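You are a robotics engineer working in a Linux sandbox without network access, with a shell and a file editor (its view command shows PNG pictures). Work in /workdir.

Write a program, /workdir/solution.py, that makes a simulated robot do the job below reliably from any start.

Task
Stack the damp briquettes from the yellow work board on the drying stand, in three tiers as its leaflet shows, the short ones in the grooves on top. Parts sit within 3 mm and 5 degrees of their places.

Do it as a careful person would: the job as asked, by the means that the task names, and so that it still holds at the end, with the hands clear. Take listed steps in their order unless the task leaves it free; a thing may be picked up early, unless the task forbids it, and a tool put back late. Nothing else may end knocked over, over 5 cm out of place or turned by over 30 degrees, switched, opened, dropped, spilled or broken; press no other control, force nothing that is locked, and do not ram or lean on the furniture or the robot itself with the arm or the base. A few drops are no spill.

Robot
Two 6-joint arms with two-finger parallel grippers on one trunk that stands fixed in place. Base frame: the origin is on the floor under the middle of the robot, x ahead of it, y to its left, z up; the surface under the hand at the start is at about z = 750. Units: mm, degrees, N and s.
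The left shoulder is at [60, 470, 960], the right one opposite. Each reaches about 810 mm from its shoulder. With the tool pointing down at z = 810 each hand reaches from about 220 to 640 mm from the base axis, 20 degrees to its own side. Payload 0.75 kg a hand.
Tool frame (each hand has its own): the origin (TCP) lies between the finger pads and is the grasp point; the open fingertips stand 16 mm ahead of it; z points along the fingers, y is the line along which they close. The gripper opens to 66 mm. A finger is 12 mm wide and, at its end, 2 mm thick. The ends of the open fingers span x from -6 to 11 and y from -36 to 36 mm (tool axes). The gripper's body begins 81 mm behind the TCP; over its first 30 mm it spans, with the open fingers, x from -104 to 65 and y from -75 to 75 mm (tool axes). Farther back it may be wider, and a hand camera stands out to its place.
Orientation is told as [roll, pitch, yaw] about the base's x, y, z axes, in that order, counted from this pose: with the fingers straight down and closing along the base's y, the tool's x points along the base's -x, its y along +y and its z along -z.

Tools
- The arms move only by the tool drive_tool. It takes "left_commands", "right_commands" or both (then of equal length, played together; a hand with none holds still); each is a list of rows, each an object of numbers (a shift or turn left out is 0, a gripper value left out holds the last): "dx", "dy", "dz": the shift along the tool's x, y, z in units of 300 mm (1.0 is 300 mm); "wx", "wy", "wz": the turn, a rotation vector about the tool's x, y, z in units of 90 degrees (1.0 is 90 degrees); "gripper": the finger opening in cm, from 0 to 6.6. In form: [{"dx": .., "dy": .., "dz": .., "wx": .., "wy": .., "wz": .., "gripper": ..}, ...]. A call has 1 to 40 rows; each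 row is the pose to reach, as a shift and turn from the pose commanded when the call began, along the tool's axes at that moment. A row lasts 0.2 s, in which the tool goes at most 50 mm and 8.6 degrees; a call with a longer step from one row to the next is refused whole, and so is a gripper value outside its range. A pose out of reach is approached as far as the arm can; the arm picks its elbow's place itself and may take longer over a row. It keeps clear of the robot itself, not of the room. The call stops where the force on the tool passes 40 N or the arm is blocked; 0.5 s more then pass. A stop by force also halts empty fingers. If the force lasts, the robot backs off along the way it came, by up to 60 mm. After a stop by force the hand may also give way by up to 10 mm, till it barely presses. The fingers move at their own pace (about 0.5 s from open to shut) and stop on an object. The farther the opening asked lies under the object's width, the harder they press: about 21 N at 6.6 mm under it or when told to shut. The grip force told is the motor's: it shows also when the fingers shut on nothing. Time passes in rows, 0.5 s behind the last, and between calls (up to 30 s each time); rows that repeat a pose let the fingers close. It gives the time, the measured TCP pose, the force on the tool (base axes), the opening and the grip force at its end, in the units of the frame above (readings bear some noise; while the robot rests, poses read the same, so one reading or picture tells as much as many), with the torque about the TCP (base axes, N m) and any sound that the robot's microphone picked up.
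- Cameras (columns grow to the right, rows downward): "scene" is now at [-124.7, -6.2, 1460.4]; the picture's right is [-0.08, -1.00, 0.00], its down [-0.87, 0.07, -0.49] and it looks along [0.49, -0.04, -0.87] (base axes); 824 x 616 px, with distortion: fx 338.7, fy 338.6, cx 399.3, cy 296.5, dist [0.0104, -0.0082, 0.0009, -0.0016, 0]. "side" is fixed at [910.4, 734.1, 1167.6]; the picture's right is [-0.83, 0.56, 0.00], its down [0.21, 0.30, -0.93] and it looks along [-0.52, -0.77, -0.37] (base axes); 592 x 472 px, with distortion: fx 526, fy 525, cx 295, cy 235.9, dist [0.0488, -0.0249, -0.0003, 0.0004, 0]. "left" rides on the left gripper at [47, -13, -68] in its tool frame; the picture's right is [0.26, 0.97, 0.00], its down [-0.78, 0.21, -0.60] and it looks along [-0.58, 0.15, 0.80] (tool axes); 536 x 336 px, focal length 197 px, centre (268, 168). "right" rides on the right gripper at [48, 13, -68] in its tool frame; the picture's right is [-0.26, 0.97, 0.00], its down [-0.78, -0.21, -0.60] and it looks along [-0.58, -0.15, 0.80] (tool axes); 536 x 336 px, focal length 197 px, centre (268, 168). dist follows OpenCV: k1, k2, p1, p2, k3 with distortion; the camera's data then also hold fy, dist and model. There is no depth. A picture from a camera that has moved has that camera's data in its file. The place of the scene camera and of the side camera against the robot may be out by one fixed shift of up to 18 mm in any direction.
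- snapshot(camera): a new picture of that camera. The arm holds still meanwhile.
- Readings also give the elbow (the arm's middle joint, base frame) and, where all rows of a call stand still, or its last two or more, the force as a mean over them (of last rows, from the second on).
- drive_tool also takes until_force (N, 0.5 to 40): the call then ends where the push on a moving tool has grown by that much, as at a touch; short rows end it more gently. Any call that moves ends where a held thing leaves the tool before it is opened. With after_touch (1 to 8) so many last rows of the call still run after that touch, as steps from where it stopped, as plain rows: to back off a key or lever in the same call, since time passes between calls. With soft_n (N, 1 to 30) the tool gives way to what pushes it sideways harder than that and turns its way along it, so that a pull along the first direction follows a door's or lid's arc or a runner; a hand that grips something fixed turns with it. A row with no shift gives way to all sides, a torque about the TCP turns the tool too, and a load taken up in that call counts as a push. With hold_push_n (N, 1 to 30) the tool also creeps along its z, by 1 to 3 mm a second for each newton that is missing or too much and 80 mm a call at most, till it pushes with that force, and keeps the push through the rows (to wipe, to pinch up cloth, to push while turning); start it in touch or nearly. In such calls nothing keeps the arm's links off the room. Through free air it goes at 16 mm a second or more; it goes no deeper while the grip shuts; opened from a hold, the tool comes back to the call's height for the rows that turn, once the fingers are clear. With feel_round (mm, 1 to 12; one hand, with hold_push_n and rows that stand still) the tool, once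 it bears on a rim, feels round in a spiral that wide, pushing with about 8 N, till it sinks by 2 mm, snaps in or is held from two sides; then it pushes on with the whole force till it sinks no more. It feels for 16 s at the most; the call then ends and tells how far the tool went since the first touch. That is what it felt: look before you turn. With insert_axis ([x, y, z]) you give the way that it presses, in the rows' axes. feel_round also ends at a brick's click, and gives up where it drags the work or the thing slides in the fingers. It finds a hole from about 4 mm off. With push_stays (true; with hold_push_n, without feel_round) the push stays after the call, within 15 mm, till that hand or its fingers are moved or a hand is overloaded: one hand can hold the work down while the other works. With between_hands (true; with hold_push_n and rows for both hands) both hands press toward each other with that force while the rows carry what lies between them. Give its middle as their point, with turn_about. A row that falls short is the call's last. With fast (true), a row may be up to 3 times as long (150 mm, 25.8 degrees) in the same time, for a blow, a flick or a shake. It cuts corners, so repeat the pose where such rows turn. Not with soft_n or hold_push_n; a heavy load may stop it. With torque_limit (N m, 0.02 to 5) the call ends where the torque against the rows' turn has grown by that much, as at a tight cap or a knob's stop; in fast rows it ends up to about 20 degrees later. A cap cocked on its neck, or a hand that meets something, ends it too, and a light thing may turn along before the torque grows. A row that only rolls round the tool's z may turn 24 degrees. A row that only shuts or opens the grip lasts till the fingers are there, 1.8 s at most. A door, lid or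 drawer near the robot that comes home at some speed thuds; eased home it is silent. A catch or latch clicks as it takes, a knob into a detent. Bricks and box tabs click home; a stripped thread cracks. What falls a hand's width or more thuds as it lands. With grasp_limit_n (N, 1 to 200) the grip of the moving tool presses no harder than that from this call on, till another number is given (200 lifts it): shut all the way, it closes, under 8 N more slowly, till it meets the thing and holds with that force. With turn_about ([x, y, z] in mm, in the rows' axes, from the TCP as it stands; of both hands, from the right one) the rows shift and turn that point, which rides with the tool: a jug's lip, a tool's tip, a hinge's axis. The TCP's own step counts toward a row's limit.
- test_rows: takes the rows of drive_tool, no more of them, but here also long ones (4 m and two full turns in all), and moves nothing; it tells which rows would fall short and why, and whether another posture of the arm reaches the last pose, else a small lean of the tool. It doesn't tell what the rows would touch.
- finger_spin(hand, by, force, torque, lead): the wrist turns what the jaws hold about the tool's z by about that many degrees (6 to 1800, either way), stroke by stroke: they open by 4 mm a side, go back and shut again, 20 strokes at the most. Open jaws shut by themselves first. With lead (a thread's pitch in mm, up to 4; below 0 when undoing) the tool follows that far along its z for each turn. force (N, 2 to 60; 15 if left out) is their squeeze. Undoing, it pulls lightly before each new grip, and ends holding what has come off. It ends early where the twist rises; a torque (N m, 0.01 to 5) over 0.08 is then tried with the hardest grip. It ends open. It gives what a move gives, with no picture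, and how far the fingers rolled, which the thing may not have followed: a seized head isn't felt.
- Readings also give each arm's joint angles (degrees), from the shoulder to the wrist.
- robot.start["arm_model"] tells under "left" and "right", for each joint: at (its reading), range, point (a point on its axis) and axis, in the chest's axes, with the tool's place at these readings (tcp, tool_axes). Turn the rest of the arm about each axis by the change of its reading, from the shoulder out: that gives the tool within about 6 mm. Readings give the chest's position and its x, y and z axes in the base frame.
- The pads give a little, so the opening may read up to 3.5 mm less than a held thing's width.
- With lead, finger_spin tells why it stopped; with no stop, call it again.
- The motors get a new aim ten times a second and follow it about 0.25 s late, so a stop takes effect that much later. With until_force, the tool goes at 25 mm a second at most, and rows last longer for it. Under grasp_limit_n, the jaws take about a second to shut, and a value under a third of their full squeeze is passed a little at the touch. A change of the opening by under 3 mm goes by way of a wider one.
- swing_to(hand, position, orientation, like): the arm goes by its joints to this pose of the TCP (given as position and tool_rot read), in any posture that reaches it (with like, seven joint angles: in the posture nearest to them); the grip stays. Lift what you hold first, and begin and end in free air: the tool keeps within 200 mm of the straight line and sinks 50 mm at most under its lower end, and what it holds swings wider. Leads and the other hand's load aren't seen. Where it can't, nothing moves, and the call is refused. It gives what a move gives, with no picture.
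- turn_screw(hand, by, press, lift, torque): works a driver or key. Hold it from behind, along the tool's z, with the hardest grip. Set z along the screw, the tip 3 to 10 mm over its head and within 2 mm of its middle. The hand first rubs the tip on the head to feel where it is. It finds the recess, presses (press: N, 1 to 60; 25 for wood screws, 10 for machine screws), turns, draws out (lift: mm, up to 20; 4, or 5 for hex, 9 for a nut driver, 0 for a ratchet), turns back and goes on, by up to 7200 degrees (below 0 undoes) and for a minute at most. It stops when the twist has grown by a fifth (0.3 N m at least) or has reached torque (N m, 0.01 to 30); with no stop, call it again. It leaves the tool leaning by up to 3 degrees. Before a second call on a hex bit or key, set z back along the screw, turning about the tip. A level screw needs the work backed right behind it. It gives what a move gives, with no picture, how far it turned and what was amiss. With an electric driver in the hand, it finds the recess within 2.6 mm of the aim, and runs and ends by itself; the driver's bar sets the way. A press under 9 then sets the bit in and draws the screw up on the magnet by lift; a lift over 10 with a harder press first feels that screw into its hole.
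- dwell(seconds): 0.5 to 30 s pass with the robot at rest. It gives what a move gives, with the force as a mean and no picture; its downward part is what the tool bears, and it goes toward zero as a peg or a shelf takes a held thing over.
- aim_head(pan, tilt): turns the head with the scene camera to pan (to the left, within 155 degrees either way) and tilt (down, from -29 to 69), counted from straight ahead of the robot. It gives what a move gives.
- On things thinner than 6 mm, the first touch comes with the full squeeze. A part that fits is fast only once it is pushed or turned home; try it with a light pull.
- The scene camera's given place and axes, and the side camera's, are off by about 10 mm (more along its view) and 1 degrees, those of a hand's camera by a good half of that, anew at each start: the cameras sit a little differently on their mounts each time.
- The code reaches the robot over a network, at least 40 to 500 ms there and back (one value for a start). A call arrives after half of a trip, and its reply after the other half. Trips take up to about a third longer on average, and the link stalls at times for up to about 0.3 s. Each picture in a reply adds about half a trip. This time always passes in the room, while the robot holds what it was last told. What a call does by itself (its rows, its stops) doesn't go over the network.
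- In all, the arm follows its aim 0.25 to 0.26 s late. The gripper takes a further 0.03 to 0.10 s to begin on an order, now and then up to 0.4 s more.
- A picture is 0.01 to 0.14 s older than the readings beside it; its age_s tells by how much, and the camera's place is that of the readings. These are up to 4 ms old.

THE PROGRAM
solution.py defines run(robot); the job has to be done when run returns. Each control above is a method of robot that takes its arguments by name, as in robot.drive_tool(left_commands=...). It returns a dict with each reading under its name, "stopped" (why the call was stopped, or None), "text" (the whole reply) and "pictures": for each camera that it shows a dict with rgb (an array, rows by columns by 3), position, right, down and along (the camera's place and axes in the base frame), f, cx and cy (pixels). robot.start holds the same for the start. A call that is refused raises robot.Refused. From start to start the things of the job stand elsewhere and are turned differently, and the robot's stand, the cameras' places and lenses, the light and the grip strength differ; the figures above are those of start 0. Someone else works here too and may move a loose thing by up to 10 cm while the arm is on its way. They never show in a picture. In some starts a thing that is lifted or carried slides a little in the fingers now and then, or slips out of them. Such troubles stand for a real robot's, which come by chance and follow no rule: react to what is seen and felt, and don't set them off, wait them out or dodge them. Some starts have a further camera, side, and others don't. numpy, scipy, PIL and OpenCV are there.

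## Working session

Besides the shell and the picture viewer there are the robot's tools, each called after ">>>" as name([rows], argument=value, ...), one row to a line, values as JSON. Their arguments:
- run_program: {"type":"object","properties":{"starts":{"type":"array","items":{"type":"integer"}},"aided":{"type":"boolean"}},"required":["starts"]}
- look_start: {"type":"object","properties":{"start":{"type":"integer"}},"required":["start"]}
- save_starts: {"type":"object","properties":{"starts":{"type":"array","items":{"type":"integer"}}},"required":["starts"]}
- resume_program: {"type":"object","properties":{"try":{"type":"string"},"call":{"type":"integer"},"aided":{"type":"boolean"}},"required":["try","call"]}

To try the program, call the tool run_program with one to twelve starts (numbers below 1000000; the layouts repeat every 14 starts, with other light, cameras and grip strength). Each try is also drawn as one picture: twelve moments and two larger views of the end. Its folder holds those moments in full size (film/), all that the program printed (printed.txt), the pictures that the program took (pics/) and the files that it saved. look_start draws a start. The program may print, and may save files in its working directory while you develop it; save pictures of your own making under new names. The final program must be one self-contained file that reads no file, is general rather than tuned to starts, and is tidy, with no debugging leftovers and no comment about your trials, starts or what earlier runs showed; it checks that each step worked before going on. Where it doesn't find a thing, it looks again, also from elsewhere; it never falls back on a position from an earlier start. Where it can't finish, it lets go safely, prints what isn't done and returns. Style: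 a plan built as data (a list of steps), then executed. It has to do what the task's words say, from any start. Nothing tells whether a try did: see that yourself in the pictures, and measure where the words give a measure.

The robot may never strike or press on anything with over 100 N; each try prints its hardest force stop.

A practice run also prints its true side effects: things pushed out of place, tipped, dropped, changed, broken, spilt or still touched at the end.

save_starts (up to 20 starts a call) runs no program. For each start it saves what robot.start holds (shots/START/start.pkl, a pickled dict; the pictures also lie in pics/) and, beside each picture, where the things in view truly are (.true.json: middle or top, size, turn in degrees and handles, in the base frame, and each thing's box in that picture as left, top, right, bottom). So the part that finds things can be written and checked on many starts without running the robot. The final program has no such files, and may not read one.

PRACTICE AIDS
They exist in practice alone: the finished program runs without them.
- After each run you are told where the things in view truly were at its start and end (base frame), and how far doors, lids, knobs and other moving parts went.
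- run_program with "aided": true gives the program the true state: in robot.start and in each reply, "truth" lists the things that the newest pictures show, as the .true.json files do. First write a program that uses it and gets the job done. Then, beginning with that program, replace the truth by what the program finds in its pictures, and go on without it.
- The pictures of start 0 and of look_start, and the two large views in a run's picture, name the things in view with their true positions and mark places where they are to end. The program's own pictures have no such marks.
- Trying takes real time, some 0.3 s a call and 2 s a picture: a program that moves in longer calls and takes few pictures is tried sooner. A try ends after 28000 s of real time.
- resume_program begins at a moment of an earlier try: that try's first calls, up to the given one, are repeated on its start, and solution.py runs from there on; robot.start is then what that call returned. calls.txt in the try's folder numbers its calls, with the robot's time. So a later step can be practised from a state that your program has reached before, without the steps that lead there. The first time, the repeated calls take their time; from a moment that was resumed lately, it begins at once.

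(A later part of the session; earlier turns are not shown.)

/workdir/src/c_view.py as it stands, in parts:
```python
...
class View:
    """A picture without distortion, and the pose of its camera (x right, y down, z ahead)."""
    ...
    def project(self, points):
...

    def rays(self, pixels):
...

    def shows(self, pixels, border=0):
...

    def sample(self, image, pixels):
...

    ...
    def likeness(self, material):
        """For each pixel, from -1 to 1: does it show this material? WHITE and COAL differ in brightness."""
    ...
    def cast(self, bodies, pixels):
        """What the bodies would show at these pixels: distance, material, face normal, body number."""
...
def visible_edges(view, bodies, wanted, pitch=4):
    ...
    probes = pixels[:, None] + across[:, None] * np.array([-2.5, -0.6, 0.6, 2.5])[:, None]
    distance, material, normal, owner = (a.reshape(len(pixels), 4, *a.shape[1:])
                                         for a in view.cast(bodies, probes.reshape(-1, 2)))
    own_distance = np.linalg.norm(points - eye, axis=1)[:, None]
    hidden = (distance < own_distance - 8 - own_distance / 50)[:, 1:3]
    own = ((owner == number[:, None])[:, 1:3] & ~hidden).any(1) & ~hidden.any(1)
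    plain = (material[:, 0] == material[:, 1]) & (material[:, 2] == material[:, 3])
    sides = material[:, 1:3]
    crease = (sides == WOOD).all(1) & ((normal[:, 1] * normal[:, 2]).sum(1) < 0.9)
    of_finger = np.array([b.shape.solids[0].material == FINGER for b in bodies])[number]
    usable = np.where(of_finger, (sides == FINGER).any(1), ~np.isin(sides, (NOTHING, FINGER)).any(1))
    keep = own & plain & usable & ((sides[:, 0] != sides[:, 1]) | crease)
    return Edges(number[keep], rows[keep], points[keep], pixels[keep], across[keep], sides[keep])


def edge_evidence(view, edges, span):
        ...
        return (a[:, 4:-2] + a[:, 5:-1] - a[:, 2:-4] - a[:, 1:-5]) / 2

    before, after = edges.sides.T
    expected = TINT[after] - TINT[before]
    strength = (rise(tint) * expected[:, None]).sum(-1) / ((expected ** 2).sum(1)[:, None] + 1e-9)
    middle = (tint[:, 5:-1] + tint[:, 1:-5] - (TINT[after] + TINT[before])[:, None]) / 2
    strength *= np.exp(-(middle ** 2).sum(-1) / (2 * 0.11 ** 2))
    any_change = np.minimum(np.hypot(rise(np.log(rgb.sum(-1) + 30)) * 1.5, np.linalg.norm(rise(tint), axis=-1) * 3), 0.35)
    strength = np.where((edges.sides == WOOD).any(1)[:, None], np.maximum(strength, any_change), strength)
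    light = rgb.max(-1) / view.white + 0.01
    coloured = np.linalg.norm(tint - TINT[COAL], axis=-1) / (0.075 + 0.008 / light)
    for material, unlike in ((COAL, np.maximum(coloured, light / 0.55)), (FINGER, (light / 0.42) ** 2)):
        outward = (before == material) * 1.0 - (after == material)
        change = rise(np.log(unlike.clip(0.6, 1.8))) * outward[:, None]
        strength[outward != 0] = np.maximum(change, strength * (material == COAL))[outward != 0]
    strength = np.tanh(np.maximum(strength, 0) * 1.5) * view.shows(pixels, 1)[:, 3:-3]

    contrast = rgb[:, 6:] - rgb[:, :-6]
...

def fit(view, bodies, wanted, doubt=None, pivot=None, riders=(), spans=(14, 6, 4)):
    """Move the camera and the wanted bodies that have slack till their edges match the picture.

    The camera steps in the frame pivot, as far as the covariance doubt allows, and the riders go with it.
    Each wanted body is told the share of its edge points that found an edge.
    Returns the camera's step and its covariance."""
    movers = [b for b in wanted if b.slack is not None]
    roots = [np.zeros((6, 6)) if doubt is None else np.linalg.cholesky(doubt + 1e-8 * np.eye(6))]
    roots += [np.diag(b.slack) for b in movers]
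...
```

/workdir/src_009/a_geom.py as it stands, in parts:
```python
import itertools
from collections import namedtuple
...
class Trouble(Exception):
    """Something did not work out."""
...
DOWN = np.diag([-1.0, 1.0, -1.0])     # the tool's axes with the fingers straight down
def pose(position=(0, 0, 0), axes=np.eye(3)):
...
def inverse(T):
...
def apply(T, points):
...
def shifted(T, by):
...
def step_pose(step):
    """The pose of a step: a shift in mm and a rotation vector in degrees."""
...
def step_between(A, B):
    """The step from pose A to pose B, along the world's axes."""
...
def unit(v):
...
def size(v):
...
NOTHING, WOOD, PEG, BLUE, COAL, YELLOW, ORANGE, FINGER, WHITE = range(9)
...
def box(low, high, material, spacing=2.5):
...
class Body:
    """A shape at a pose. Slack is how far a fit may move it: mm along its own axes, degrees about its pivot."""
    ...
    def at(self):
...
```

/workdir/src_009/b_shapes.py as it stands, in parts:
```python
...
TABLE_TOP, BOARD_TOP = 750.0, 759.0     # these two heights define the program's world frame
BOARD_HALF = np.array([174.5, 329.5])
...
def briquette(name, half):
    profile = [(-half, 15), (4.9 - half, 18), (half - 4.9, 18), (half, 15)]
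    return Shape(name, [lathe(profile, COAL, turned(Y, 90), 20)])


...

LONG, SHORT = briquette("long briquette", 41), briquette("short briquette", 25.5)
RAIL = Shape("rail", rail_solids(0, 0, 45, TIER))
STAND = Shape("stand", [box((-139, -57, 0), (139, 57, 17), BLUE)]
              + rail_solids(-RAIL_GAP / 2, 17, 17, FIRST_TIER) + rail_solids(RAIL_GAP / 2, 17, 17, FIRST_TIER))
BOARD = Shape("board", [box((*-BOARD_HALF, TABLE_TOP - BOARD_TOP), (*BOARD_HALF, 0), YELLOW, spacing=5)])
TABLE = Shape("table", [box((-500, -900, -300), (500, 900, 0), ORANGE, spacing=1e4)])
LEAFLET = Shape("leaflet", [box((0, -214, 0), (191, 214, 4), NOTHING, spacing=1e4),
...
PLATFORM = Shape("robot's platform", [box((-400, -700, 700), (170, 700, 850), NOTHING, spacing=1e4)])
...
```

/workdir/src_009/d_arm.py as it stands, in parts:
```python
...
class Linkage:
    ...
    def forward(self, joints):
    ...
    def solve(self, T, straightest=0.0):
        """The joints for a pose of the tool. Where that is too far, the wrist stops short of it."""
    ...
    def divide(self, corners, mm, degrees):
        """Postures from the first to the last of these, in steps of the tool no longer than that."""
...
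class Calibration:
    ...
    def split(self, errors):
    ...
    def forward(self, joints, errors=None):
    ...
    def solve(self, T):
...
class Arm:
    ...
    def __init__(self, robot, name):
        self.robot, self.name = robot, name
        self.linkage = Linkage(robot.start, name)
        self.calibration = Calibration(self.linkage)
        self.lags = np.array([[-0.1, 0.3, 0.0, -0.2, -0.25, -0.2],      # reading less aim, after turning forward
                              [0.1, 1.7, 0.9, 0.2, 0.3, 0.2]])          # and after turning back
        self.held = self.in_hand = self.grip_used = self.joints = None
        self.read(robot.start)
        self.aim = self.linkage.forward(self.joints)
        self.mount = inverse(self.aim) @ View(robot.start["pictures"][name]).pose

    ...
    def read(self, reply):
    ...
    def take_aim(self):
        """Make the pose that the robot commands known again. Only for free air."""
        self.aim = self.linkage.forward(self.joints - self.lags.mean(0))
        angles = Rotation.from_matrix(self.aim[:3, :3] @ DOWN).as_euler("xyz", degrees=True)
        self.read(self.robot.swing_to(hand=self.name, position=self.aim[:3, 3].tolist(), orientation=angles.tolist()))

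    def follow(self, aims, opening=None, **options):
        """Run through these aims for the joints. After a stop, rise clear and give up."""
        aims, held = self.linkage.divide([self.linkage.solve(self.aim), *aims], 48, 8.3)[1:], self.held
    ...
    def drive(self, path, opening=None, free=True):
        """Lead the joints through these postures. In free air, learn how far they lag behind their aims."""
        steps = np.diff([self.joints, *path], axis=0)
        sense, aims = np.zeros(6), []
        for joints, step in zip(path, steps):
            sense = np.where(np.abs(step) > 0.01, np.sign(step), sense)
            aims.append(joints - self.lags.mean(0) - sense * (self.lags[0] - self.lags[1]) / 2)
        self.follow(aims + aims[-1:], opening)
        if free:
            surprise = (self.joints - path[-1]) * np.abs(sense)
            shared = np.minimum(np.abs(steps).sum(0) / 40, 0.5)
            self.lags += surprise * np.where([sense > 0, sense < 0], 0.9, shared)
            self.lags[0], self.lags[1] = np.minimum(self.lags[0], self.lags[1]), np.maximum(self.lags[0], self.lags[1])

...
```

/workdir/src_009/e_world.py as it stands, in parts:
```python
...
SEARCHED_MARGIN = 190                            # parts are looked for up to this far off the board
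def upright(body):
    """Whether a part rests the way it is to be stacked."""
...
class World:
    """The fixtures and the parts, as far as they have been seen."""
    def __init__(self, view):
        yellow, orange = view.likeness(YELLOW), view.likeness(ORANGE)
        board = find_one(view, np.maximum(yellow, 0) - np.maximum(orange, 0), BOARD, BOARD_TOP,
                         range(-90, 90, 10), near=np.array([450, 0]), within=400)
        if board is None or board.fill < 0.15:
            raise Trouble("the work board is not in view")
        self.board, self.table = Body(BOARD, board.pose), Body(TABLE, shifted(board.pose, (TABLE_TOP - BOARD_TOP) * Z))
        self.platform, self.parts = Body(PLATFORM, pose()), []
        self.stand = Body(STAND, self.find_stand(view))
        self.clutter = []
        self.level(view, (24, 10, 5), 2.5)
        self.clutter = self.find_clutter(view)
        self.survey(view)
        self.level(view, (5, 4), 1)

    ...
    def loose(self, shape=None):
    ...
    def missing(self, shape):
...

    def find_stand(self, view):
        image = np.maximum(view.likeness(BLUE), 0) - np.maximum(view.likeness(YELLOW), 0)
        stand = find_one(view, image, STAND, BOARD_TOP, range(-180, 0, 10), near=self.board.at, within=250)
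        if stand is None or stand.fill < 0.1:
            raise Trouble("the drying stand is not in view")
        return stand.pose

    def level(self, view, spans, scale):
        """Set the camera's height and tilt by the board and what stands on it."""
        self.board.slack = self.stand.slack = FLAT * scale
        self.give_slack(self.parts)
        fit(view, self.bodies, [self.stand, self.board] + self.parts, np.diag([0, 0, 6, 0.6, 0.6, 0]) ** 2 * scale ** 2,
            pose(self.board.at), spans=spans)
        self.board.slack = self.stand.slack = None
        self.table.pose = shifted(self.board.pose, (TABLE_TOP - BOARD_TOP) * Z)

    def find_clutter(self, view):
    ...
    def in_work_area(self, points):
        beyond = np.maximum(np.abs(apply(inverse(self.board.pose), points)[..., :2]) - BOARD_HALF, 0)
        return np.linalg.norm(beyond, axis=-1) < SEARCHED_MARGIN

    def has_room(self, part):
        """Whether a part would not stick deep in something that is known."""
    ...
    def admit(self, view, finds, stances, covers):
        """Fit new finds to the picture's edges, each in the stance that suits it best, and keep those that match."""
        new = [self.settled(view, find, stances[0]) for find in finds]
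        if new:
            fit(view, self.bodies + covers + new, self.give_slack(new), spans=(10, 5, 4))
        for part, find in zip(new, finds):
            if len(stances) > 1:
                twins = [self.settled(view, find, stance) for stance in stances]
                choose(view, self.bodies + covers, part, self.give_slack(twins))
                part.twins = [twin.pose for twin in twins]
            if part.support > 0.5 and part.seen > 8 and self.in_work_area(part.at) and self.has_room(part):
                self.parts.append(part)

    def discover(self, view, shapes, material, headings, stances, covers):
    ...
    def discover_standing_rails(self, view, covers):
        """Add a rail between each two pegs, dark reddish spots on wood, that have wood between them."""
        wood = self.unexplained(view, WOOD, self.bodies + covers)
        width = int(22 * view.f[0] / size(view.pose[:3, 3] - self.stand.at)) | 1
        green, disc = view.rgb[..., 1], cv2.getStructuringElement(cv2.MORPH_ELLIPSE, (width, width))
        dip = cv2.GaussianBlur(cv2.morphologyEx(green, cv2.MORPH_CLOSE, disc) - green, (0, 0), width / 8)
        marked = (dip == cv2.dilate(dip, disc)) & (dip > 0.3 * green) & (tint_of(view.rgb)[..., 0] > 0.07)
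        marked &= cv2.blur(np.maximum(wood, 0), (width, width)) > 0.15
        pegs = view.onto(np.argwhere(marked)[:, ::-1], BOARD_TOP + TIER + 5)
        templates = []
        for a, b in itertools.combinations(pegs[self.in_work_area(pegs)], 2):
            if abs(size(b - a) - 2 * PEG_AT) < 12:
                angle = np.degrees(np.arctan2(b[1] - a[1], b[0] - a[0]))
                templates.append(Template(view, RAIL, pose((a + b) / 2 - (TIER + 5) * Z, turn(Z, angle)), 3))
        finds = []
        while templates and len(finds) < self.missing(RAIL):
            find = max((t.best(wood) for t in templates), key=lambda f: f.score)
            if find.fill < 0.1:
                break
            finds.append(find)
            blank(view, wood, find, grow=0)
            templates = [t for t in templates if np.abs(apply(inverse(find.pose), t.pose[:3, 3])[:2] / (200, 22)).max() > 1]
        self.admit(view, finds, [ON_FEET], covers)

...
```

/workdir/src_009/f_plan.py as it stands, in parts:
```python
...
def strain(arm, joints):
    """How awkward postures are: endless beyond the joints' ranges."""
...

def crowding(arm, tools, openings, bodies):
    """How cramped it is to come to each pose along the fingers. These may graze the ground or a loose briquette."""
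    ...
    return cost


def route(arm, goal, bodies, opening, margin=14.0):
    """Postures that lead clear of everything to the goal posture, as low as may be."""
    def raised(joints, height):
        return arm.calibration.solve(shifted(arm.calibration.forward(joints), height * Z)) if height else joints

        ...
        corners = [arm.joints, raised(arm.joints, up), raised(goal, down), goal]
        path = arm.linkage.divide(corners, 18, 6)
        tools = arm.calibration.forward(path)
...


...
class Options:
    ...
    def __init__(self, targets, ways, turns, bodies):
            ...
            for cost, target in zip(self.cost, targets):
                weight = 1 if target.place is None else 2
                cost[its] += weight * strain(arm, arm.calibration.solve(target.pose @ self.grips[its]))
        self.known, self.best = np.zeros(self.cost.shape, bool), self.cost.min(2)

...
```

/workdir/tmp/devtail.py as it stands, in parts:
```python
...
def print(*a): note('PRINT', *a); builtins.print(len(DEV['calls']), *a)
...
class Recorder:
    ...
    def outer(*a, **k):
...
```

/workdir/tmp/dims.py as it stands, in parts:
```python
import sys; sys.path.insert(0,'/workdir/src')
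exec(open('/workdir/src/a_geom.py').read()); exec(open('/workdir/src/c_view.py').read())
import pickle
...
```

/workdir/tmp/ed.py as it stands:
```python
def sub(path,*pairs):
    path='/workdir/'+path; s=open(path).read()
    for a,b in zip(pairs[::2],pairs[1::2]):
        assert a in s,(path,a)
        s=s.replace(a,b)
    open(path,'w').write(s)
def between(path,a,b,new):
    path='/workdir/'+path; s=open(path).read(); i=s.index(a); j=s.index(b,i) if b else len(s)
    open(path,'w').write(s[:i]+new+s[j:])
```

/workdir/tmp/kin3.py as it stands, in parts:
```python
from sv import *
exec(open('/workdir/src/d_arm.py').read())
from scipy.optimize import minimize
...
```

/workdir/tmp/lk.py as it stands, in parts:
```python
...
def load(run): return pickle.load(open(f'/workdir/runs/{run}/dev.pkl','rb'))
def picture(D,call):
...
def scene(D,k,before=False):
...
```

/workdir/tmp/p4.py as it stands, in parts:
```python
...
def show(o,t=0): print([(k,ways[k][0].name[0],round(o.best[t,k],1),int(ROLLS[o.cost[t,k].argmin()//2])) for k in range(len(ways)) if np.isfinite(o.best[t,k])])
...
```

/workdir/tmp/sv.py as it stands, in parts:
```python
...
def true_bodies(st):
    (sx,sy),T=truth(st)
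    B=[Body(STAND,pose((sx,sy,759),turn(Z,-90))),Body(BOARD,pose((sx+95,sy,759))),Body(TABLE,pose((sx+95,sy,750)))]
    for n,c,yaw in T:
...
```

View /workdir/tmp/m1.png

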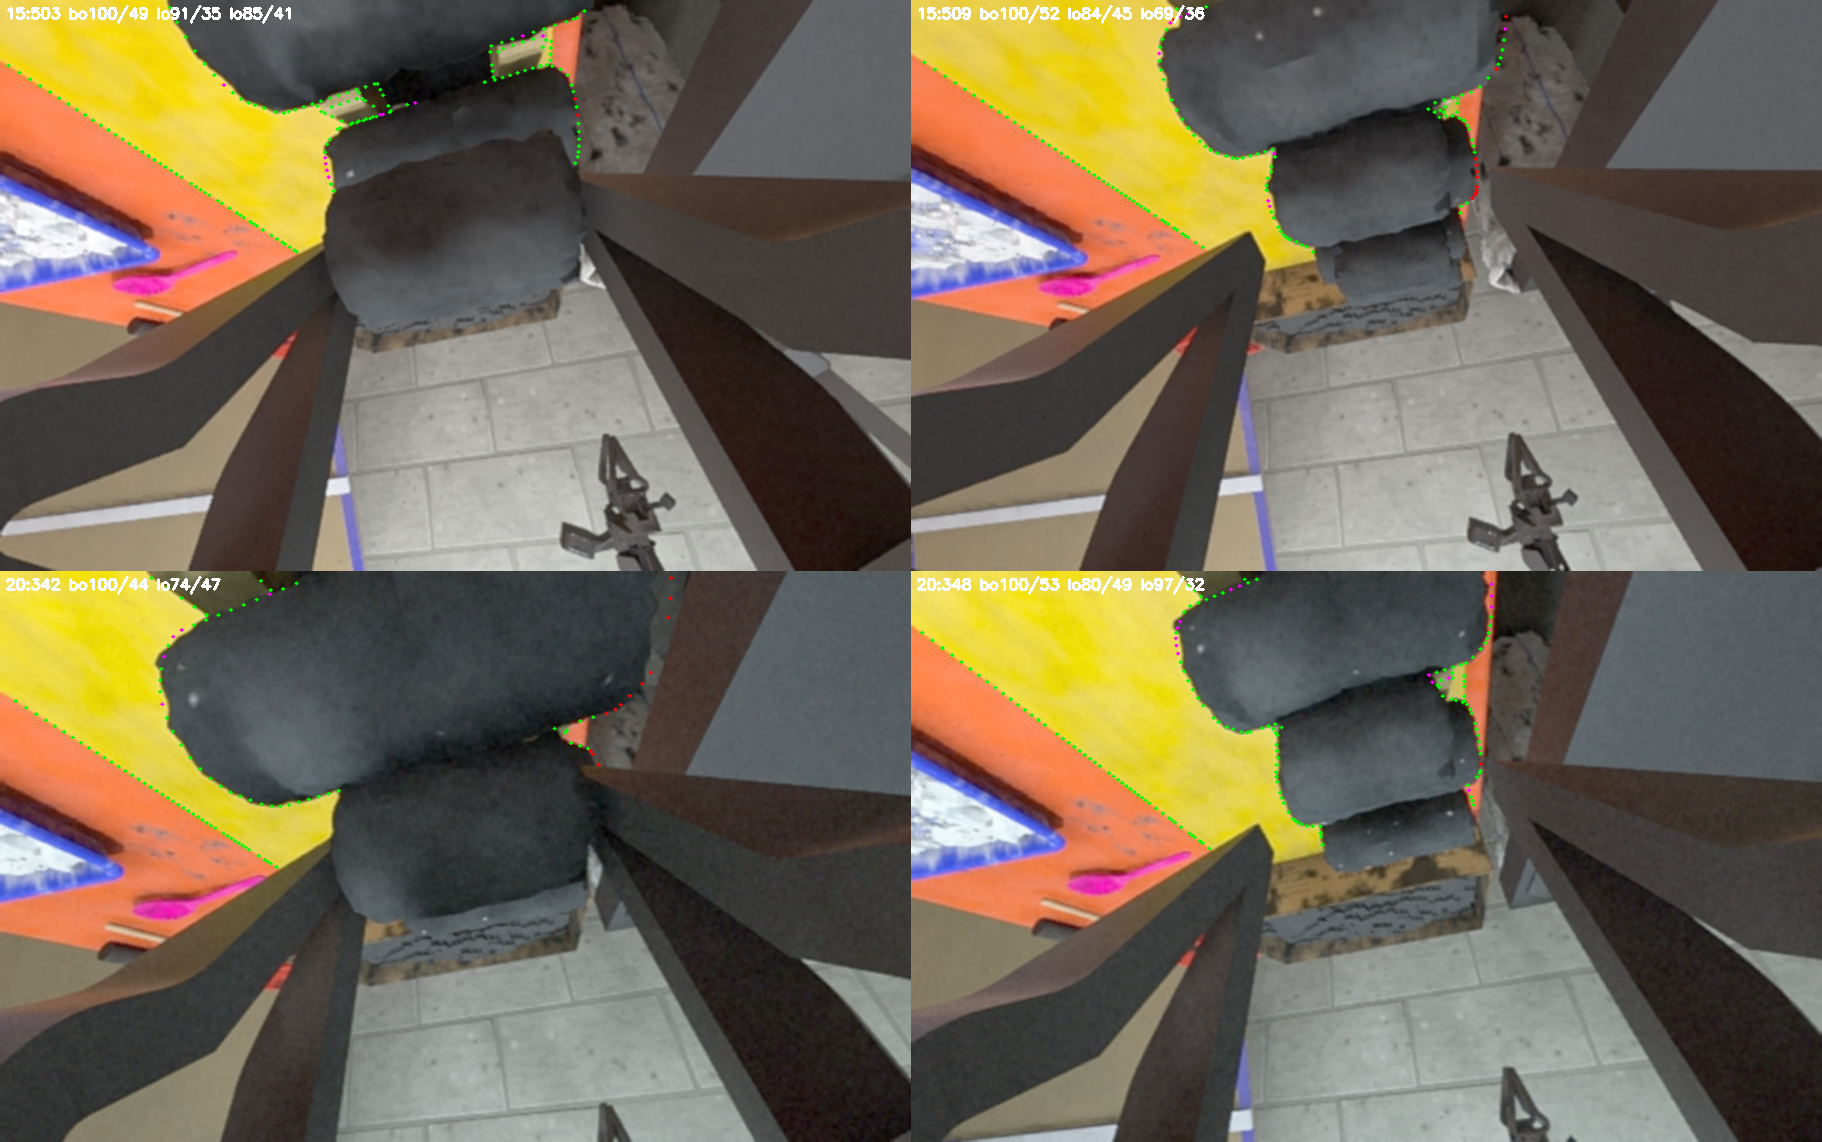

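```bash
cd /workdir/tmp && export OMP_NUM_THREADS=1 OPENBLAS_NUM_THREADS=1 && python3 - <<'E'
exec(open('ed.py').read())
sub('src/b_shapes.py','(4.9 - half, 18), (half - 4.9, 18)','(5.1 - half, 18.2), (half - 5.1, 18.2)','briquette", 41)','briquette", 41.4)','briquette", 25.5)','briquette", 25.8)')
sub('src/c_view.py',
'''    crease = (sides == WOOD).all(1) & ((normal[:, 1] * normal[:, 2]).sum(1) < 0.9)
''','''    faint = (sides == WOOD).all(1) & ((normal[:, 1] * normal[:, 2]).sum(1) < 0.9)
    faint |= (sides == COAL).all(1) & (owner[:, 1] != owner[:, 2])
    lit = view.sample(view.rgb, probes).max((1, 2)) > view.white / 12
''','keep = own & plain & usable & ((sides[:, 0] != sides[:, 1]) | crease)','keep = own & plain & usable & lit & ((sides[:, 0] != sides[:, 1]) | faint)',
'''    strength = np.where((edges.sides == WOOD).any(1)[:, None], np.maximum(strength, any_change), strength)
''','''    strength = np.maximum(strength, any_change * ((before == after) | (before == WOOD) | (after == WOOD))[:, None])
''',
'''def fit(view, bodies''','''def align(view, bodies, doubt, pivot):
    """The rough step of the camera, in the frame pivot, that lays the bodies' coloured areas on their colours."""
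    pixels = np.mgrid[0:view.limits[0]:9, 0:view.limits[1]:9].reshape(2, -1).T
    distance, material, _, _ = view.cast(bodies, pixels)
    areas = [(view.likeness(m) * (view.likeness(COAL) < 0),
              view.pose[:3, 3] + view.rays(pixels[material == m]) * distance[material == m, None])
             for m in (BLUE, WOOD, YELLOW, ORANGE) if (material == m).any()]
    rng, root = np.random.default_rng(0), np.linalg.cholesky(doubt)
    mean, spread = np.zeros(6), np.eye(6)
    for blur in (6, 5, 4, 3, 2, 2):
        draws = rng.multivariate_normal(mean, spread, 600)
        back = pivot @ inverse(step_pose(draws @ root.T)) @ inverse(pivot)
        score = -4 * (draws ** 2).sum(1)
        for image, points in areas:
            seen = view.project(apply(back, points))
            score += (view.sample(cv2.GaussianBlur(image, (0, 0), blur), seen) * view.shows(seen)).sum(1)
        best = draws[np.argsort(-score)[:40]]
        mean, spread = best.mean(0), 1.5 * np.cov(best.T)
    return root @ mean


def fit(view, bodies''')
E
cat > al.py <<'E'
# test coarse alignment on first calibration looks, with extra random perturbations
from lk import *
rng=np.random.default_rng(1)
for s in sys.argv[1:]:
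    D=load(s); out=[]
    for k,L in enumerate(D['looks']):
        if L['doubt'] is None or not L['riders'] or np.trace(L['doubt'][:3,:3])<300: continue
        for trial in range(4):
            v,B,W,L=scene(D,k,True); R=[B[i] for i in L['riders']]; piv=L['pivot']
            def move(step):
                global piv
                c=piv@step_pose(step)@inverse(piv); v.pose=c@v.pose; piv=c@piv
                for b in R: b.pose=c@b.pose
            if trial: move(np.linalg.cholesky(L['doubt'])@rng.standard_normal(6)*0.8)
            t=time.time(); st=align(v,B,L['doubt'],piv); t=time.time()-t; move(st)
            r,_=fit(v,B,W,L['doubt'],piv,R,(14,6,4))
            out.append('%d:%.0f (%.0f/%.1f)'%(k,100*W[0].support,size(r[:3]),size(r[3:])))
    print(s[9:],' '.join(out),'%.1fs'%t)
E
(python3 al.py 009_start{14,17,20,24} > o1.txt & python3 al.py 009_start{15,18,21,27} > o2.txt; wait; cat o1.txt o2.txt)
```

```text
14 5:83 (8/1.4) 5:83 (7/1.3) 5:84 (4/0.9) 5:83 (4/1.0) 9:86 (3/0.8) 9:86 (7/1.9) 9:86 (8/1.1) 9:86 (8/1.8) 0.6s
17 6:85 (10/2.9) 6:85 (9/4.0) 6:85 (12/3.2) 6:85 (10/2.7) 12:83 (3/1.0) 12:83 (5/1.3) 12:83 (3/0.5) 12:83 (5/0.7) 0.5s
20 8:87 (2/0.7) 8:87 (3/1.0) 8:87 (3/0.1) 8:87 (5/1.3) 12:85 (4/0.6) 12:84 (8/1.5) 12:84 (3/0.3) 12:85 (8/1.7) 0.6s
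24 8:88 (4/1.3) 8:87 (3/0.3) 8:87 (2/0.6) 8:87 (5/1.5) 12:90 (4/1.5) 12:90 (5/1.8) 12:90 (5/1.5) 12:90 (5/1.5) 0.6s
15 5:86 (5/0.4) 5:86 (4/0.8) 5:86 (3/0.6) 5:86 (4/0.7) 11:85 (1/0.2) 11:86 (3/1.1) 11:86 (3/1.2) 11:86 (3/1.0) 0.7s
18 5:83 (6/1.1) 5:83 (7/1.7) 5:83 (5/1.1) 5:83 (6/1.4) 9:90 (3/1.1) 9:90 (4/1.0) 9:90 (2/0.5) 9:90 (5/0.9) 0.6s
21 5:81 (6/1.1) 5:81 (4/0.7) 5:81 (8/1.9) 5:81 (5/1.0) 9:85 (2/0.7) 9:85 (1/1.0) 9:85 (3/0.7) 9:85 (5/1.2) 0.6s
27 8:85 (15/2.9) 8:84 (22/4.5) 8:84 (19/3.8) 8:85 (12/2.3) 12:85 (5/1.1) 12:85 (8/1.8) 12:85 (4/1.0) 12:85 (7/1.5) 0.7s
```

```bash
cd /workdir/tmp && export OMP_NUM_THREADS=1 OPENBLAS_NUM_THREADS=1 && cat > t8.py <<'E'
# survey test on first scene pictures of dev runs: t8.py run...
from lk import *
for run in sys.argv[1:]:
    D=load(run); st=int(run.split('start')[1])%14; t=time.time()
    v=View(picture(D,D['looks'][0]['call'])); w=World(v); TB=true_bodies(st); to_true=TB[0].pose@inverse(w.stand.pose); out=[]; used=[]
    for b in TB[3:]:
        c=[p for p in w.parts if p.shape is b.shape]; mid=b.shape.corners.mean(0)
        p=min(c,key=lambda p:size(apply(to_true@p.pose,mid)-apply(b.pose,mid))); d=size(apply(to_true@p.pose,mid)-apply(b.pose,mid))
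        if d>6 or upright(p)!=upright(b): out.append('%s@%s off %.0f %s'%(b.shape.name[:4],b.at[:2].round(),d,upright(p)))
        else: used.append(p)
    rest=['%s%s %.0f/%.0f'%(p.shape.name[:2],apply(to_true,p.at)[:2].round(),100*p.support,p.seen) for p in w.parts if p not in used]
    print(run,[len(w.loose(s)) for s in (LONG,SHORT,RAIL)],'min %.2f'%min(p.support for p in used if p.shape is LONG),out,rest,'%.0fs'%(time.time()-t),flush=True)
E
(python3 t8.py 009_start{14,17,20,24,15,18,21,27} > o1.txt & python3 t2.py > o2.txt; wait; cat o1.txt o2.txt)
```

```text
009_start14 [12, 3, 4] min 0.96 [] ['sh[ 302. -194.] 100/26', 'sh[ 515. -196.] 100/21', 'sh[ 409. -195.] 100/24'] 6s
009_start17 [12, 3, 4] min 0.90 ['long@[665. -75.] off 7 True'] ['lo[670. -79.] 100/33', 'sh[ 278. -256.] 100/32', 'sh[ 516. -146.] 100/19', 'sh[ 410. -146.] 100/22'] 5s
009_start20 [12, 3, 4] min 0.89 [] ['sh[ 259. -326.] 100/27', 'sh[ 515. -246.] 100/22', 'sh[ 410. -246.] 100/23'] 9s
009_start24 [12, 3, 4] min 0.94 [] ['sh[ 303. -195.] 100/26', 'sh[ 425. -180.] 96/24', 'sh[626. -31.] 100/17'] 6s
009_start15 [12, 3, 4] min 0.95 ['long@[ 712. -149.] off 9 True'] ['lo[ 720. -155.] 100/29', 'sh[ 331. -296.] 100/30', 'sh[ 352. -195.] 100/21', 'sh[ 566. -197.] 100/20'] 5s
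009_start18 [15, 4, 4] min 0.97 ['long@[ 739. -181.] off 6 True', 'rail@[617.  59.] off 45 True'] ['ra[223.  -6.] 51/134', 'lo[ 744. -185.] 93/28', 'lo[233. 448.] 58/26', 'lo[233. 348.] 72/18', 'lo[235. 217.] 100/18', 'sh[ 403. -244.] 100/25', 'sh[ 617. -245.] 100/24', 'sh[ 510. -245.] 100/26', 'sh[235. 278.] 100/7'] 6s
009_start21 [11, 3, 4] min 0.96 ['long@[610. 213.] off 161 True', 'long@[ 622. -166.] off 11 True'] ['lo[ 630. -172.] 100/26', 'sh[ 287. -331.] 100/28', 'sh[ 523. -126.] 100/27', 'sh[ 410. -196.] 100/20'] 5s
009_start27 [12, 3, 4] min 0.92 ['long@[ 621. -174.] off 15 True'] ['lo[ 633. -179.] 100/28', 'sh[ 317. -349.] 100/32', 'sh[ 410. -246.] 100/27', 'sh[ 517. -247.] 100/23'] 8s
0 [12, 3, 4] rails ['85/106', '93/91', '83/120', '82/97'] [] 4s
1 [12, 3, 4] rails ['94/108', '83/136', '78/89', '82/116'] ['long@[ 712. -149.] off 7 True'] 7s
2 [12, 3, 4] rails ['90/100', '81/111', '83/137', '78/95'] ['long@[ 652. -209.] off 8 True', 'rail@[517.  59.] off 11 True'] 7s
3 [12, 3, 4] rails ['92/105', '87/134', '81/109', '74/88'] ['long@[665. -75.] off 8 True', 'rail@[580. 175.] off 8 True'] 5s
4 [12, 4, 4] rails ['72/83', '83/119', '91/89', '78/95'] ['long@[ 739. -181.] off 8 True'] 8s
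5 [12, 2, 4] rails ['90/106', '86/134', '70/94', '80/110'] [] 4s
6 [12, 3, 4] rails ['86/133', '82/118', '82/101', '84/115'] [] 11s
7 [11, 3, 4] rails ['93/106', '86/142', '85/124', '74/98'] ['long@[610. 213.] off 160 True', 'long@[ 622. -166.] off 8 True', 'rail@[517. 109.] off 9 True'] 5s
8 [12, 3, 4] rails ['83/115', '87/153', '95/135', '84/133'] ['long@[579. 191.] off 8 True'] 5s
9 [11, 3, 4] rails ['94/126', '87/155', '81/117', '84/126'] ['long@[615. -14.] off 218 True', 'long@[ 658. -224.] off 7 True'] 7s
10 [12, 2, 4] rails ['82/104', '85/137', '81/118', '76/91'] [] 5s
11 [12, 3, 4] rails ['92/98', '86/130', '84/104', '74/86'] ['long@[556. 424.] off 7 True', 'long@[679. -72.] off 8 True'] 5s
12 [12, 3, 4] rails ['83/127', '72/76', '92/84', '78/94'] ['rail@[520.  59.] off 8 True'] 5s
13 [12, 3, 4] rails ['85/128', '77/86', '83/107', '95/80'] ['long@[ 621. -174.] off 10 True', 'rail@[602.  80.] off 8 False'] 8s
```

```bash
cd /workdir/tmp && export OMP_NUM_THREADS=1 OPENBLAS_NUM_THREADS=1 && python3 - <<'E'
exec(open('ed.py').read())
sub('src/b_shapes.py','box((-500, -900, -300), (500, 900, 0), ORANGE','box((0, -900, -300), (1000, 900, 0), ORANGE')
sub('src/e_world.py',
'''        self.board, self.table = Body(BOARD, board.pose), Body(TABLE, shifted(board.pose, (TABLE_TOP - BOARD_TOP) * Z))
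        self.platform, self.parts = Body(PLATFORM, pose()), []
        self.stand = Body(STAND, self.find_stand(view))
        self.clutter = []
''','''        self.board, self.platform = Body(BOARD, board.pose), Body(PLATFORM, pose())
        self.table, self.stand = Body(TABLE, self.find_table(view)), Body(STAND, self.find_stand(view))
        self.clutter, self.parts, self.mirages = [], [], []
''',
'''        self.table.pose = shifted(self.board.pose, (TABLE_TOP - BOARD_TOP) * Z)
''','''        self.table.pose = self.find_table(view)
''',
'''    def find_stand(self, view):''','''    def find_table(self, view):
        """The middle of the table's near edge, or of where the table begins to show."""
        edges = self.board.pose @ pose([(-BOARD_HALF[0] - x, 0, TABLE_TOP - BOARD_TOP) for x in range(0, 200, 4)])
        lines = view.project(apply(edges, np.outer(range(-300, 301, 20), Y)))
        bare = (view.sample(view.likeness(ORANGE), lines) > 0).mean(1) > 0.15
        return edges[np.flatnonzero(bare).max(initial=0)]

    def find_stand(self, view):''',
'''        return np.linalg.norm(beyond, axis=-1) < SEARCHED_MARGIN
''','''        return (np.linalg.norm(beyond, axis=-1) < SEARCHED_MARGIN) & (apply(inverse(self.table.pose), points)[..., 0] > 0)
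''',
'''            if part.support > 0.5 and part.seen > 8 and self.in_work_area(part.at) and self.has_room(part):
                self.parts.append(part)
''','''            doubted = any(size(part.at - spot) < 20 for spot in self.mirages)
            clear = part.support > (0.62 if part.shape is RAIL else 0.75) and part.seen > (40 if doubted else 8)
            if clear and self.in_work_area(part.at) and self.has_room(part):
                self.parts.append(part)
''','len(finds) < self.missing(RAIL):','len(finds) <= self.missing(RAIL):')
sub('tmp/sv.py',"pose((sx+95,sy,750))","pose((sx-160,sy,750))")
sub('tmp/t8.py',"'%.0fs'%(time.time()-t)","'table %.0f'%apply(inverse(w.board.pose),w.table.at)[0],'%.0fs'%(time.time()-t)")

# arm
sub('src/d_arm.py','''        self.held = self.in_hand = self.grip_used = self.joints = None
''','''        self.held = self.in_hand = self.grip_used = self.joints = None
        self.mishaps = []                                               # poses of the tool that led to trouble
''','''        self.aim = self.linkage.forward(self.joints - self.lags.mean(0))
        angles = Rotation.from_matrix(self.aim[:3, :3] @ DOWN).as_euler("xyz", degrees=True)
        self.read(self.robot.swing_to(hand=self.name, position=self.aim[:3, 3].tolist(), orientation=angles.tolist()))
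''','''        aim = self.linkage.forward(self.joints - self.lags.mean(0))
        angles = Rotation.from_matrix(aim[:3, :3] @ DOWN).as_euler("xyz", degrees=True)
        with contextlib.suppress(self.robot.Refused):
            self.read(self.robot.swing_to(hand=self.name, position=aim[:3, 3].tolist(), orientation=angles.tolist()))
            self.aim = aim
''','''        steps = np.diff([self.joints, *path], axis=0)
''','''        steps = np.diff([self.joints, *path], axis=0)
        if np.abs(steps).max() > 45:
            raise Trouble(f"the {self.name} wrist would flip over")
''')
sub('src/a_geom.py','import itertools','import contextlib\nimport itertools')

# planning
between('src/f_plan.py','    def raised(joints, height):','        path = arm.linkage.divide(corners, 18, 6)','''    def raised(joints, height, inward):
        tool = arm.calibration.forward(joints)
        shift = height * Z + inward * unit((arm.linkage.shoulder - tool[:3, 3]) * (1, 1, 0))
        return arm.calibration.solve(shifted(tool, shift)) if height else joints

    best, best_lack = None, 6.0
    lifts = [(0, 0), (30, 0), (60, 0), (100, 0), (150, 0), (210, 0), (120, 90), (210, 150)]
    for up, down in sorted(itertools.product(lifts, repeat=2), key=np.sum):
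        corners = [arm.joints, raised(arm.joints, *up), raised(goal, *down), goal]
        if np.abs(np.diff(corners, axis=0))[::2, 3].max() > 90:
            continue
''')
sub('src/f_plan.py','''                weight = 1 if target.place is None else 2
                cost[its] += weight * strain(arm, arm.calibration.solve(target.pose @ self.grips[its]))
''','''                tools = target.pose @ self.grips[its]
                awkward = strain(arm, arm.calibration.solve(tools))
                cost[its] += wariness(arm, tools) + (awkward if target.place is None else 2 * awkward + squint(arm, tools))
''','''def crowding(''','''def squint(arm, tools):
    """How poorly the hand's camera looks down on the work from these poses."""
    return (np.maximum(np.degrees(np.arccos(-(tools @ arm.mount)[:, 2, 2])) - 40, 0) / 12) ** 2


def wariness(arm, tools):
    """How much these poses resemble those that led to trouble."""
    scale = np.array([40, 40, 40, 30, 30, 30])
    return sum(3 * np.exp(-((step_between(T, tools) / scale) ** 2).sum(-1)) for T in arm.mishaps if len(tools))


def crowding(''')
E
(python3 t8.py 009_start{14,17,20,24} > o1.txt & python3 t8.py 009_start{15,18,21,27} > o2.txt; wait; cat o1.txt o2.txt | cut -c1-250)
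```

```text
009_start14 [12, 3, 4] min 0.96 [] ['sh[ 302. -194.] 100/26', 'sh[ 515. -196.] 100/21', 'sh[ 409. -195.] 100/24'] table -202 5s
009_start17 [12, 3, 4] min 0.90 ['long@[665. -75.] off 7 True'] ['lo[670. -79.] 100/33', 'sh[ 278. -256.] 100/32', 'sh[ 516. -146.] 100/19', 'sh[ 410. -146.] 100/22'] table -199 6s
009_start20 [12, 3, 4] min 0.89 [] ['sh[ 259. -326.] 100/27', 'sh[ 515. -246.] 100/22', 'sh[ 410. -246.] 100/23'] table -199 9s
009_start24 [12, 3, 4] min 0.94 [] ['sh[ 303. -195.] 100/26', 'sh[ 425. -180.] 96/24', 'sh[626. -31.] 100/17'] table -202 7s
009_start15 [12, 3, 4] min 0.95 ['long@[ 712. -149.] off 9 True'] ['lo[ 720. -155.] 100/29', 'sh[ 331. -296.] 100/30', 'sh[ 352. -195.] 100/21', 'sh[ 566. -197.] 100/20'] table -246 6s
009_start18 [12, 3, 4] min 0.97 ['long@[ 739. -181.] off 6 True'] ['lo[ 744. -185.] 93/28', 'sh[ 403. -244.] 100/25', 'sh[ 617. -246.] 100/24', 'sh[ 510. -245.] 100/26'] table -259 6s
009_start21 [11, 3, 4] min 0.96 ['long@[610. 213.] off 161 True', 'long@[ 622. -166.] off 11 True'] ['lo[ 630. -172.] 100/26', 'sh[ 287. -331.] 100/28', 'sh[ 523. -126.] 100/27', 'sh[ 410. -196.] 100/20'] table -202 5s
009_start27 [12, 3, 4] min 0.92 ['long@[ 621. -174.] off 15 True'] ['lo[ 633. -179.] 100/28', 'sh[ 317. -349.] 100/32', 'sh[ 410. -246.] 100/27', 'sh[ 517. -247.] 100/23'] table -198 10s
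```

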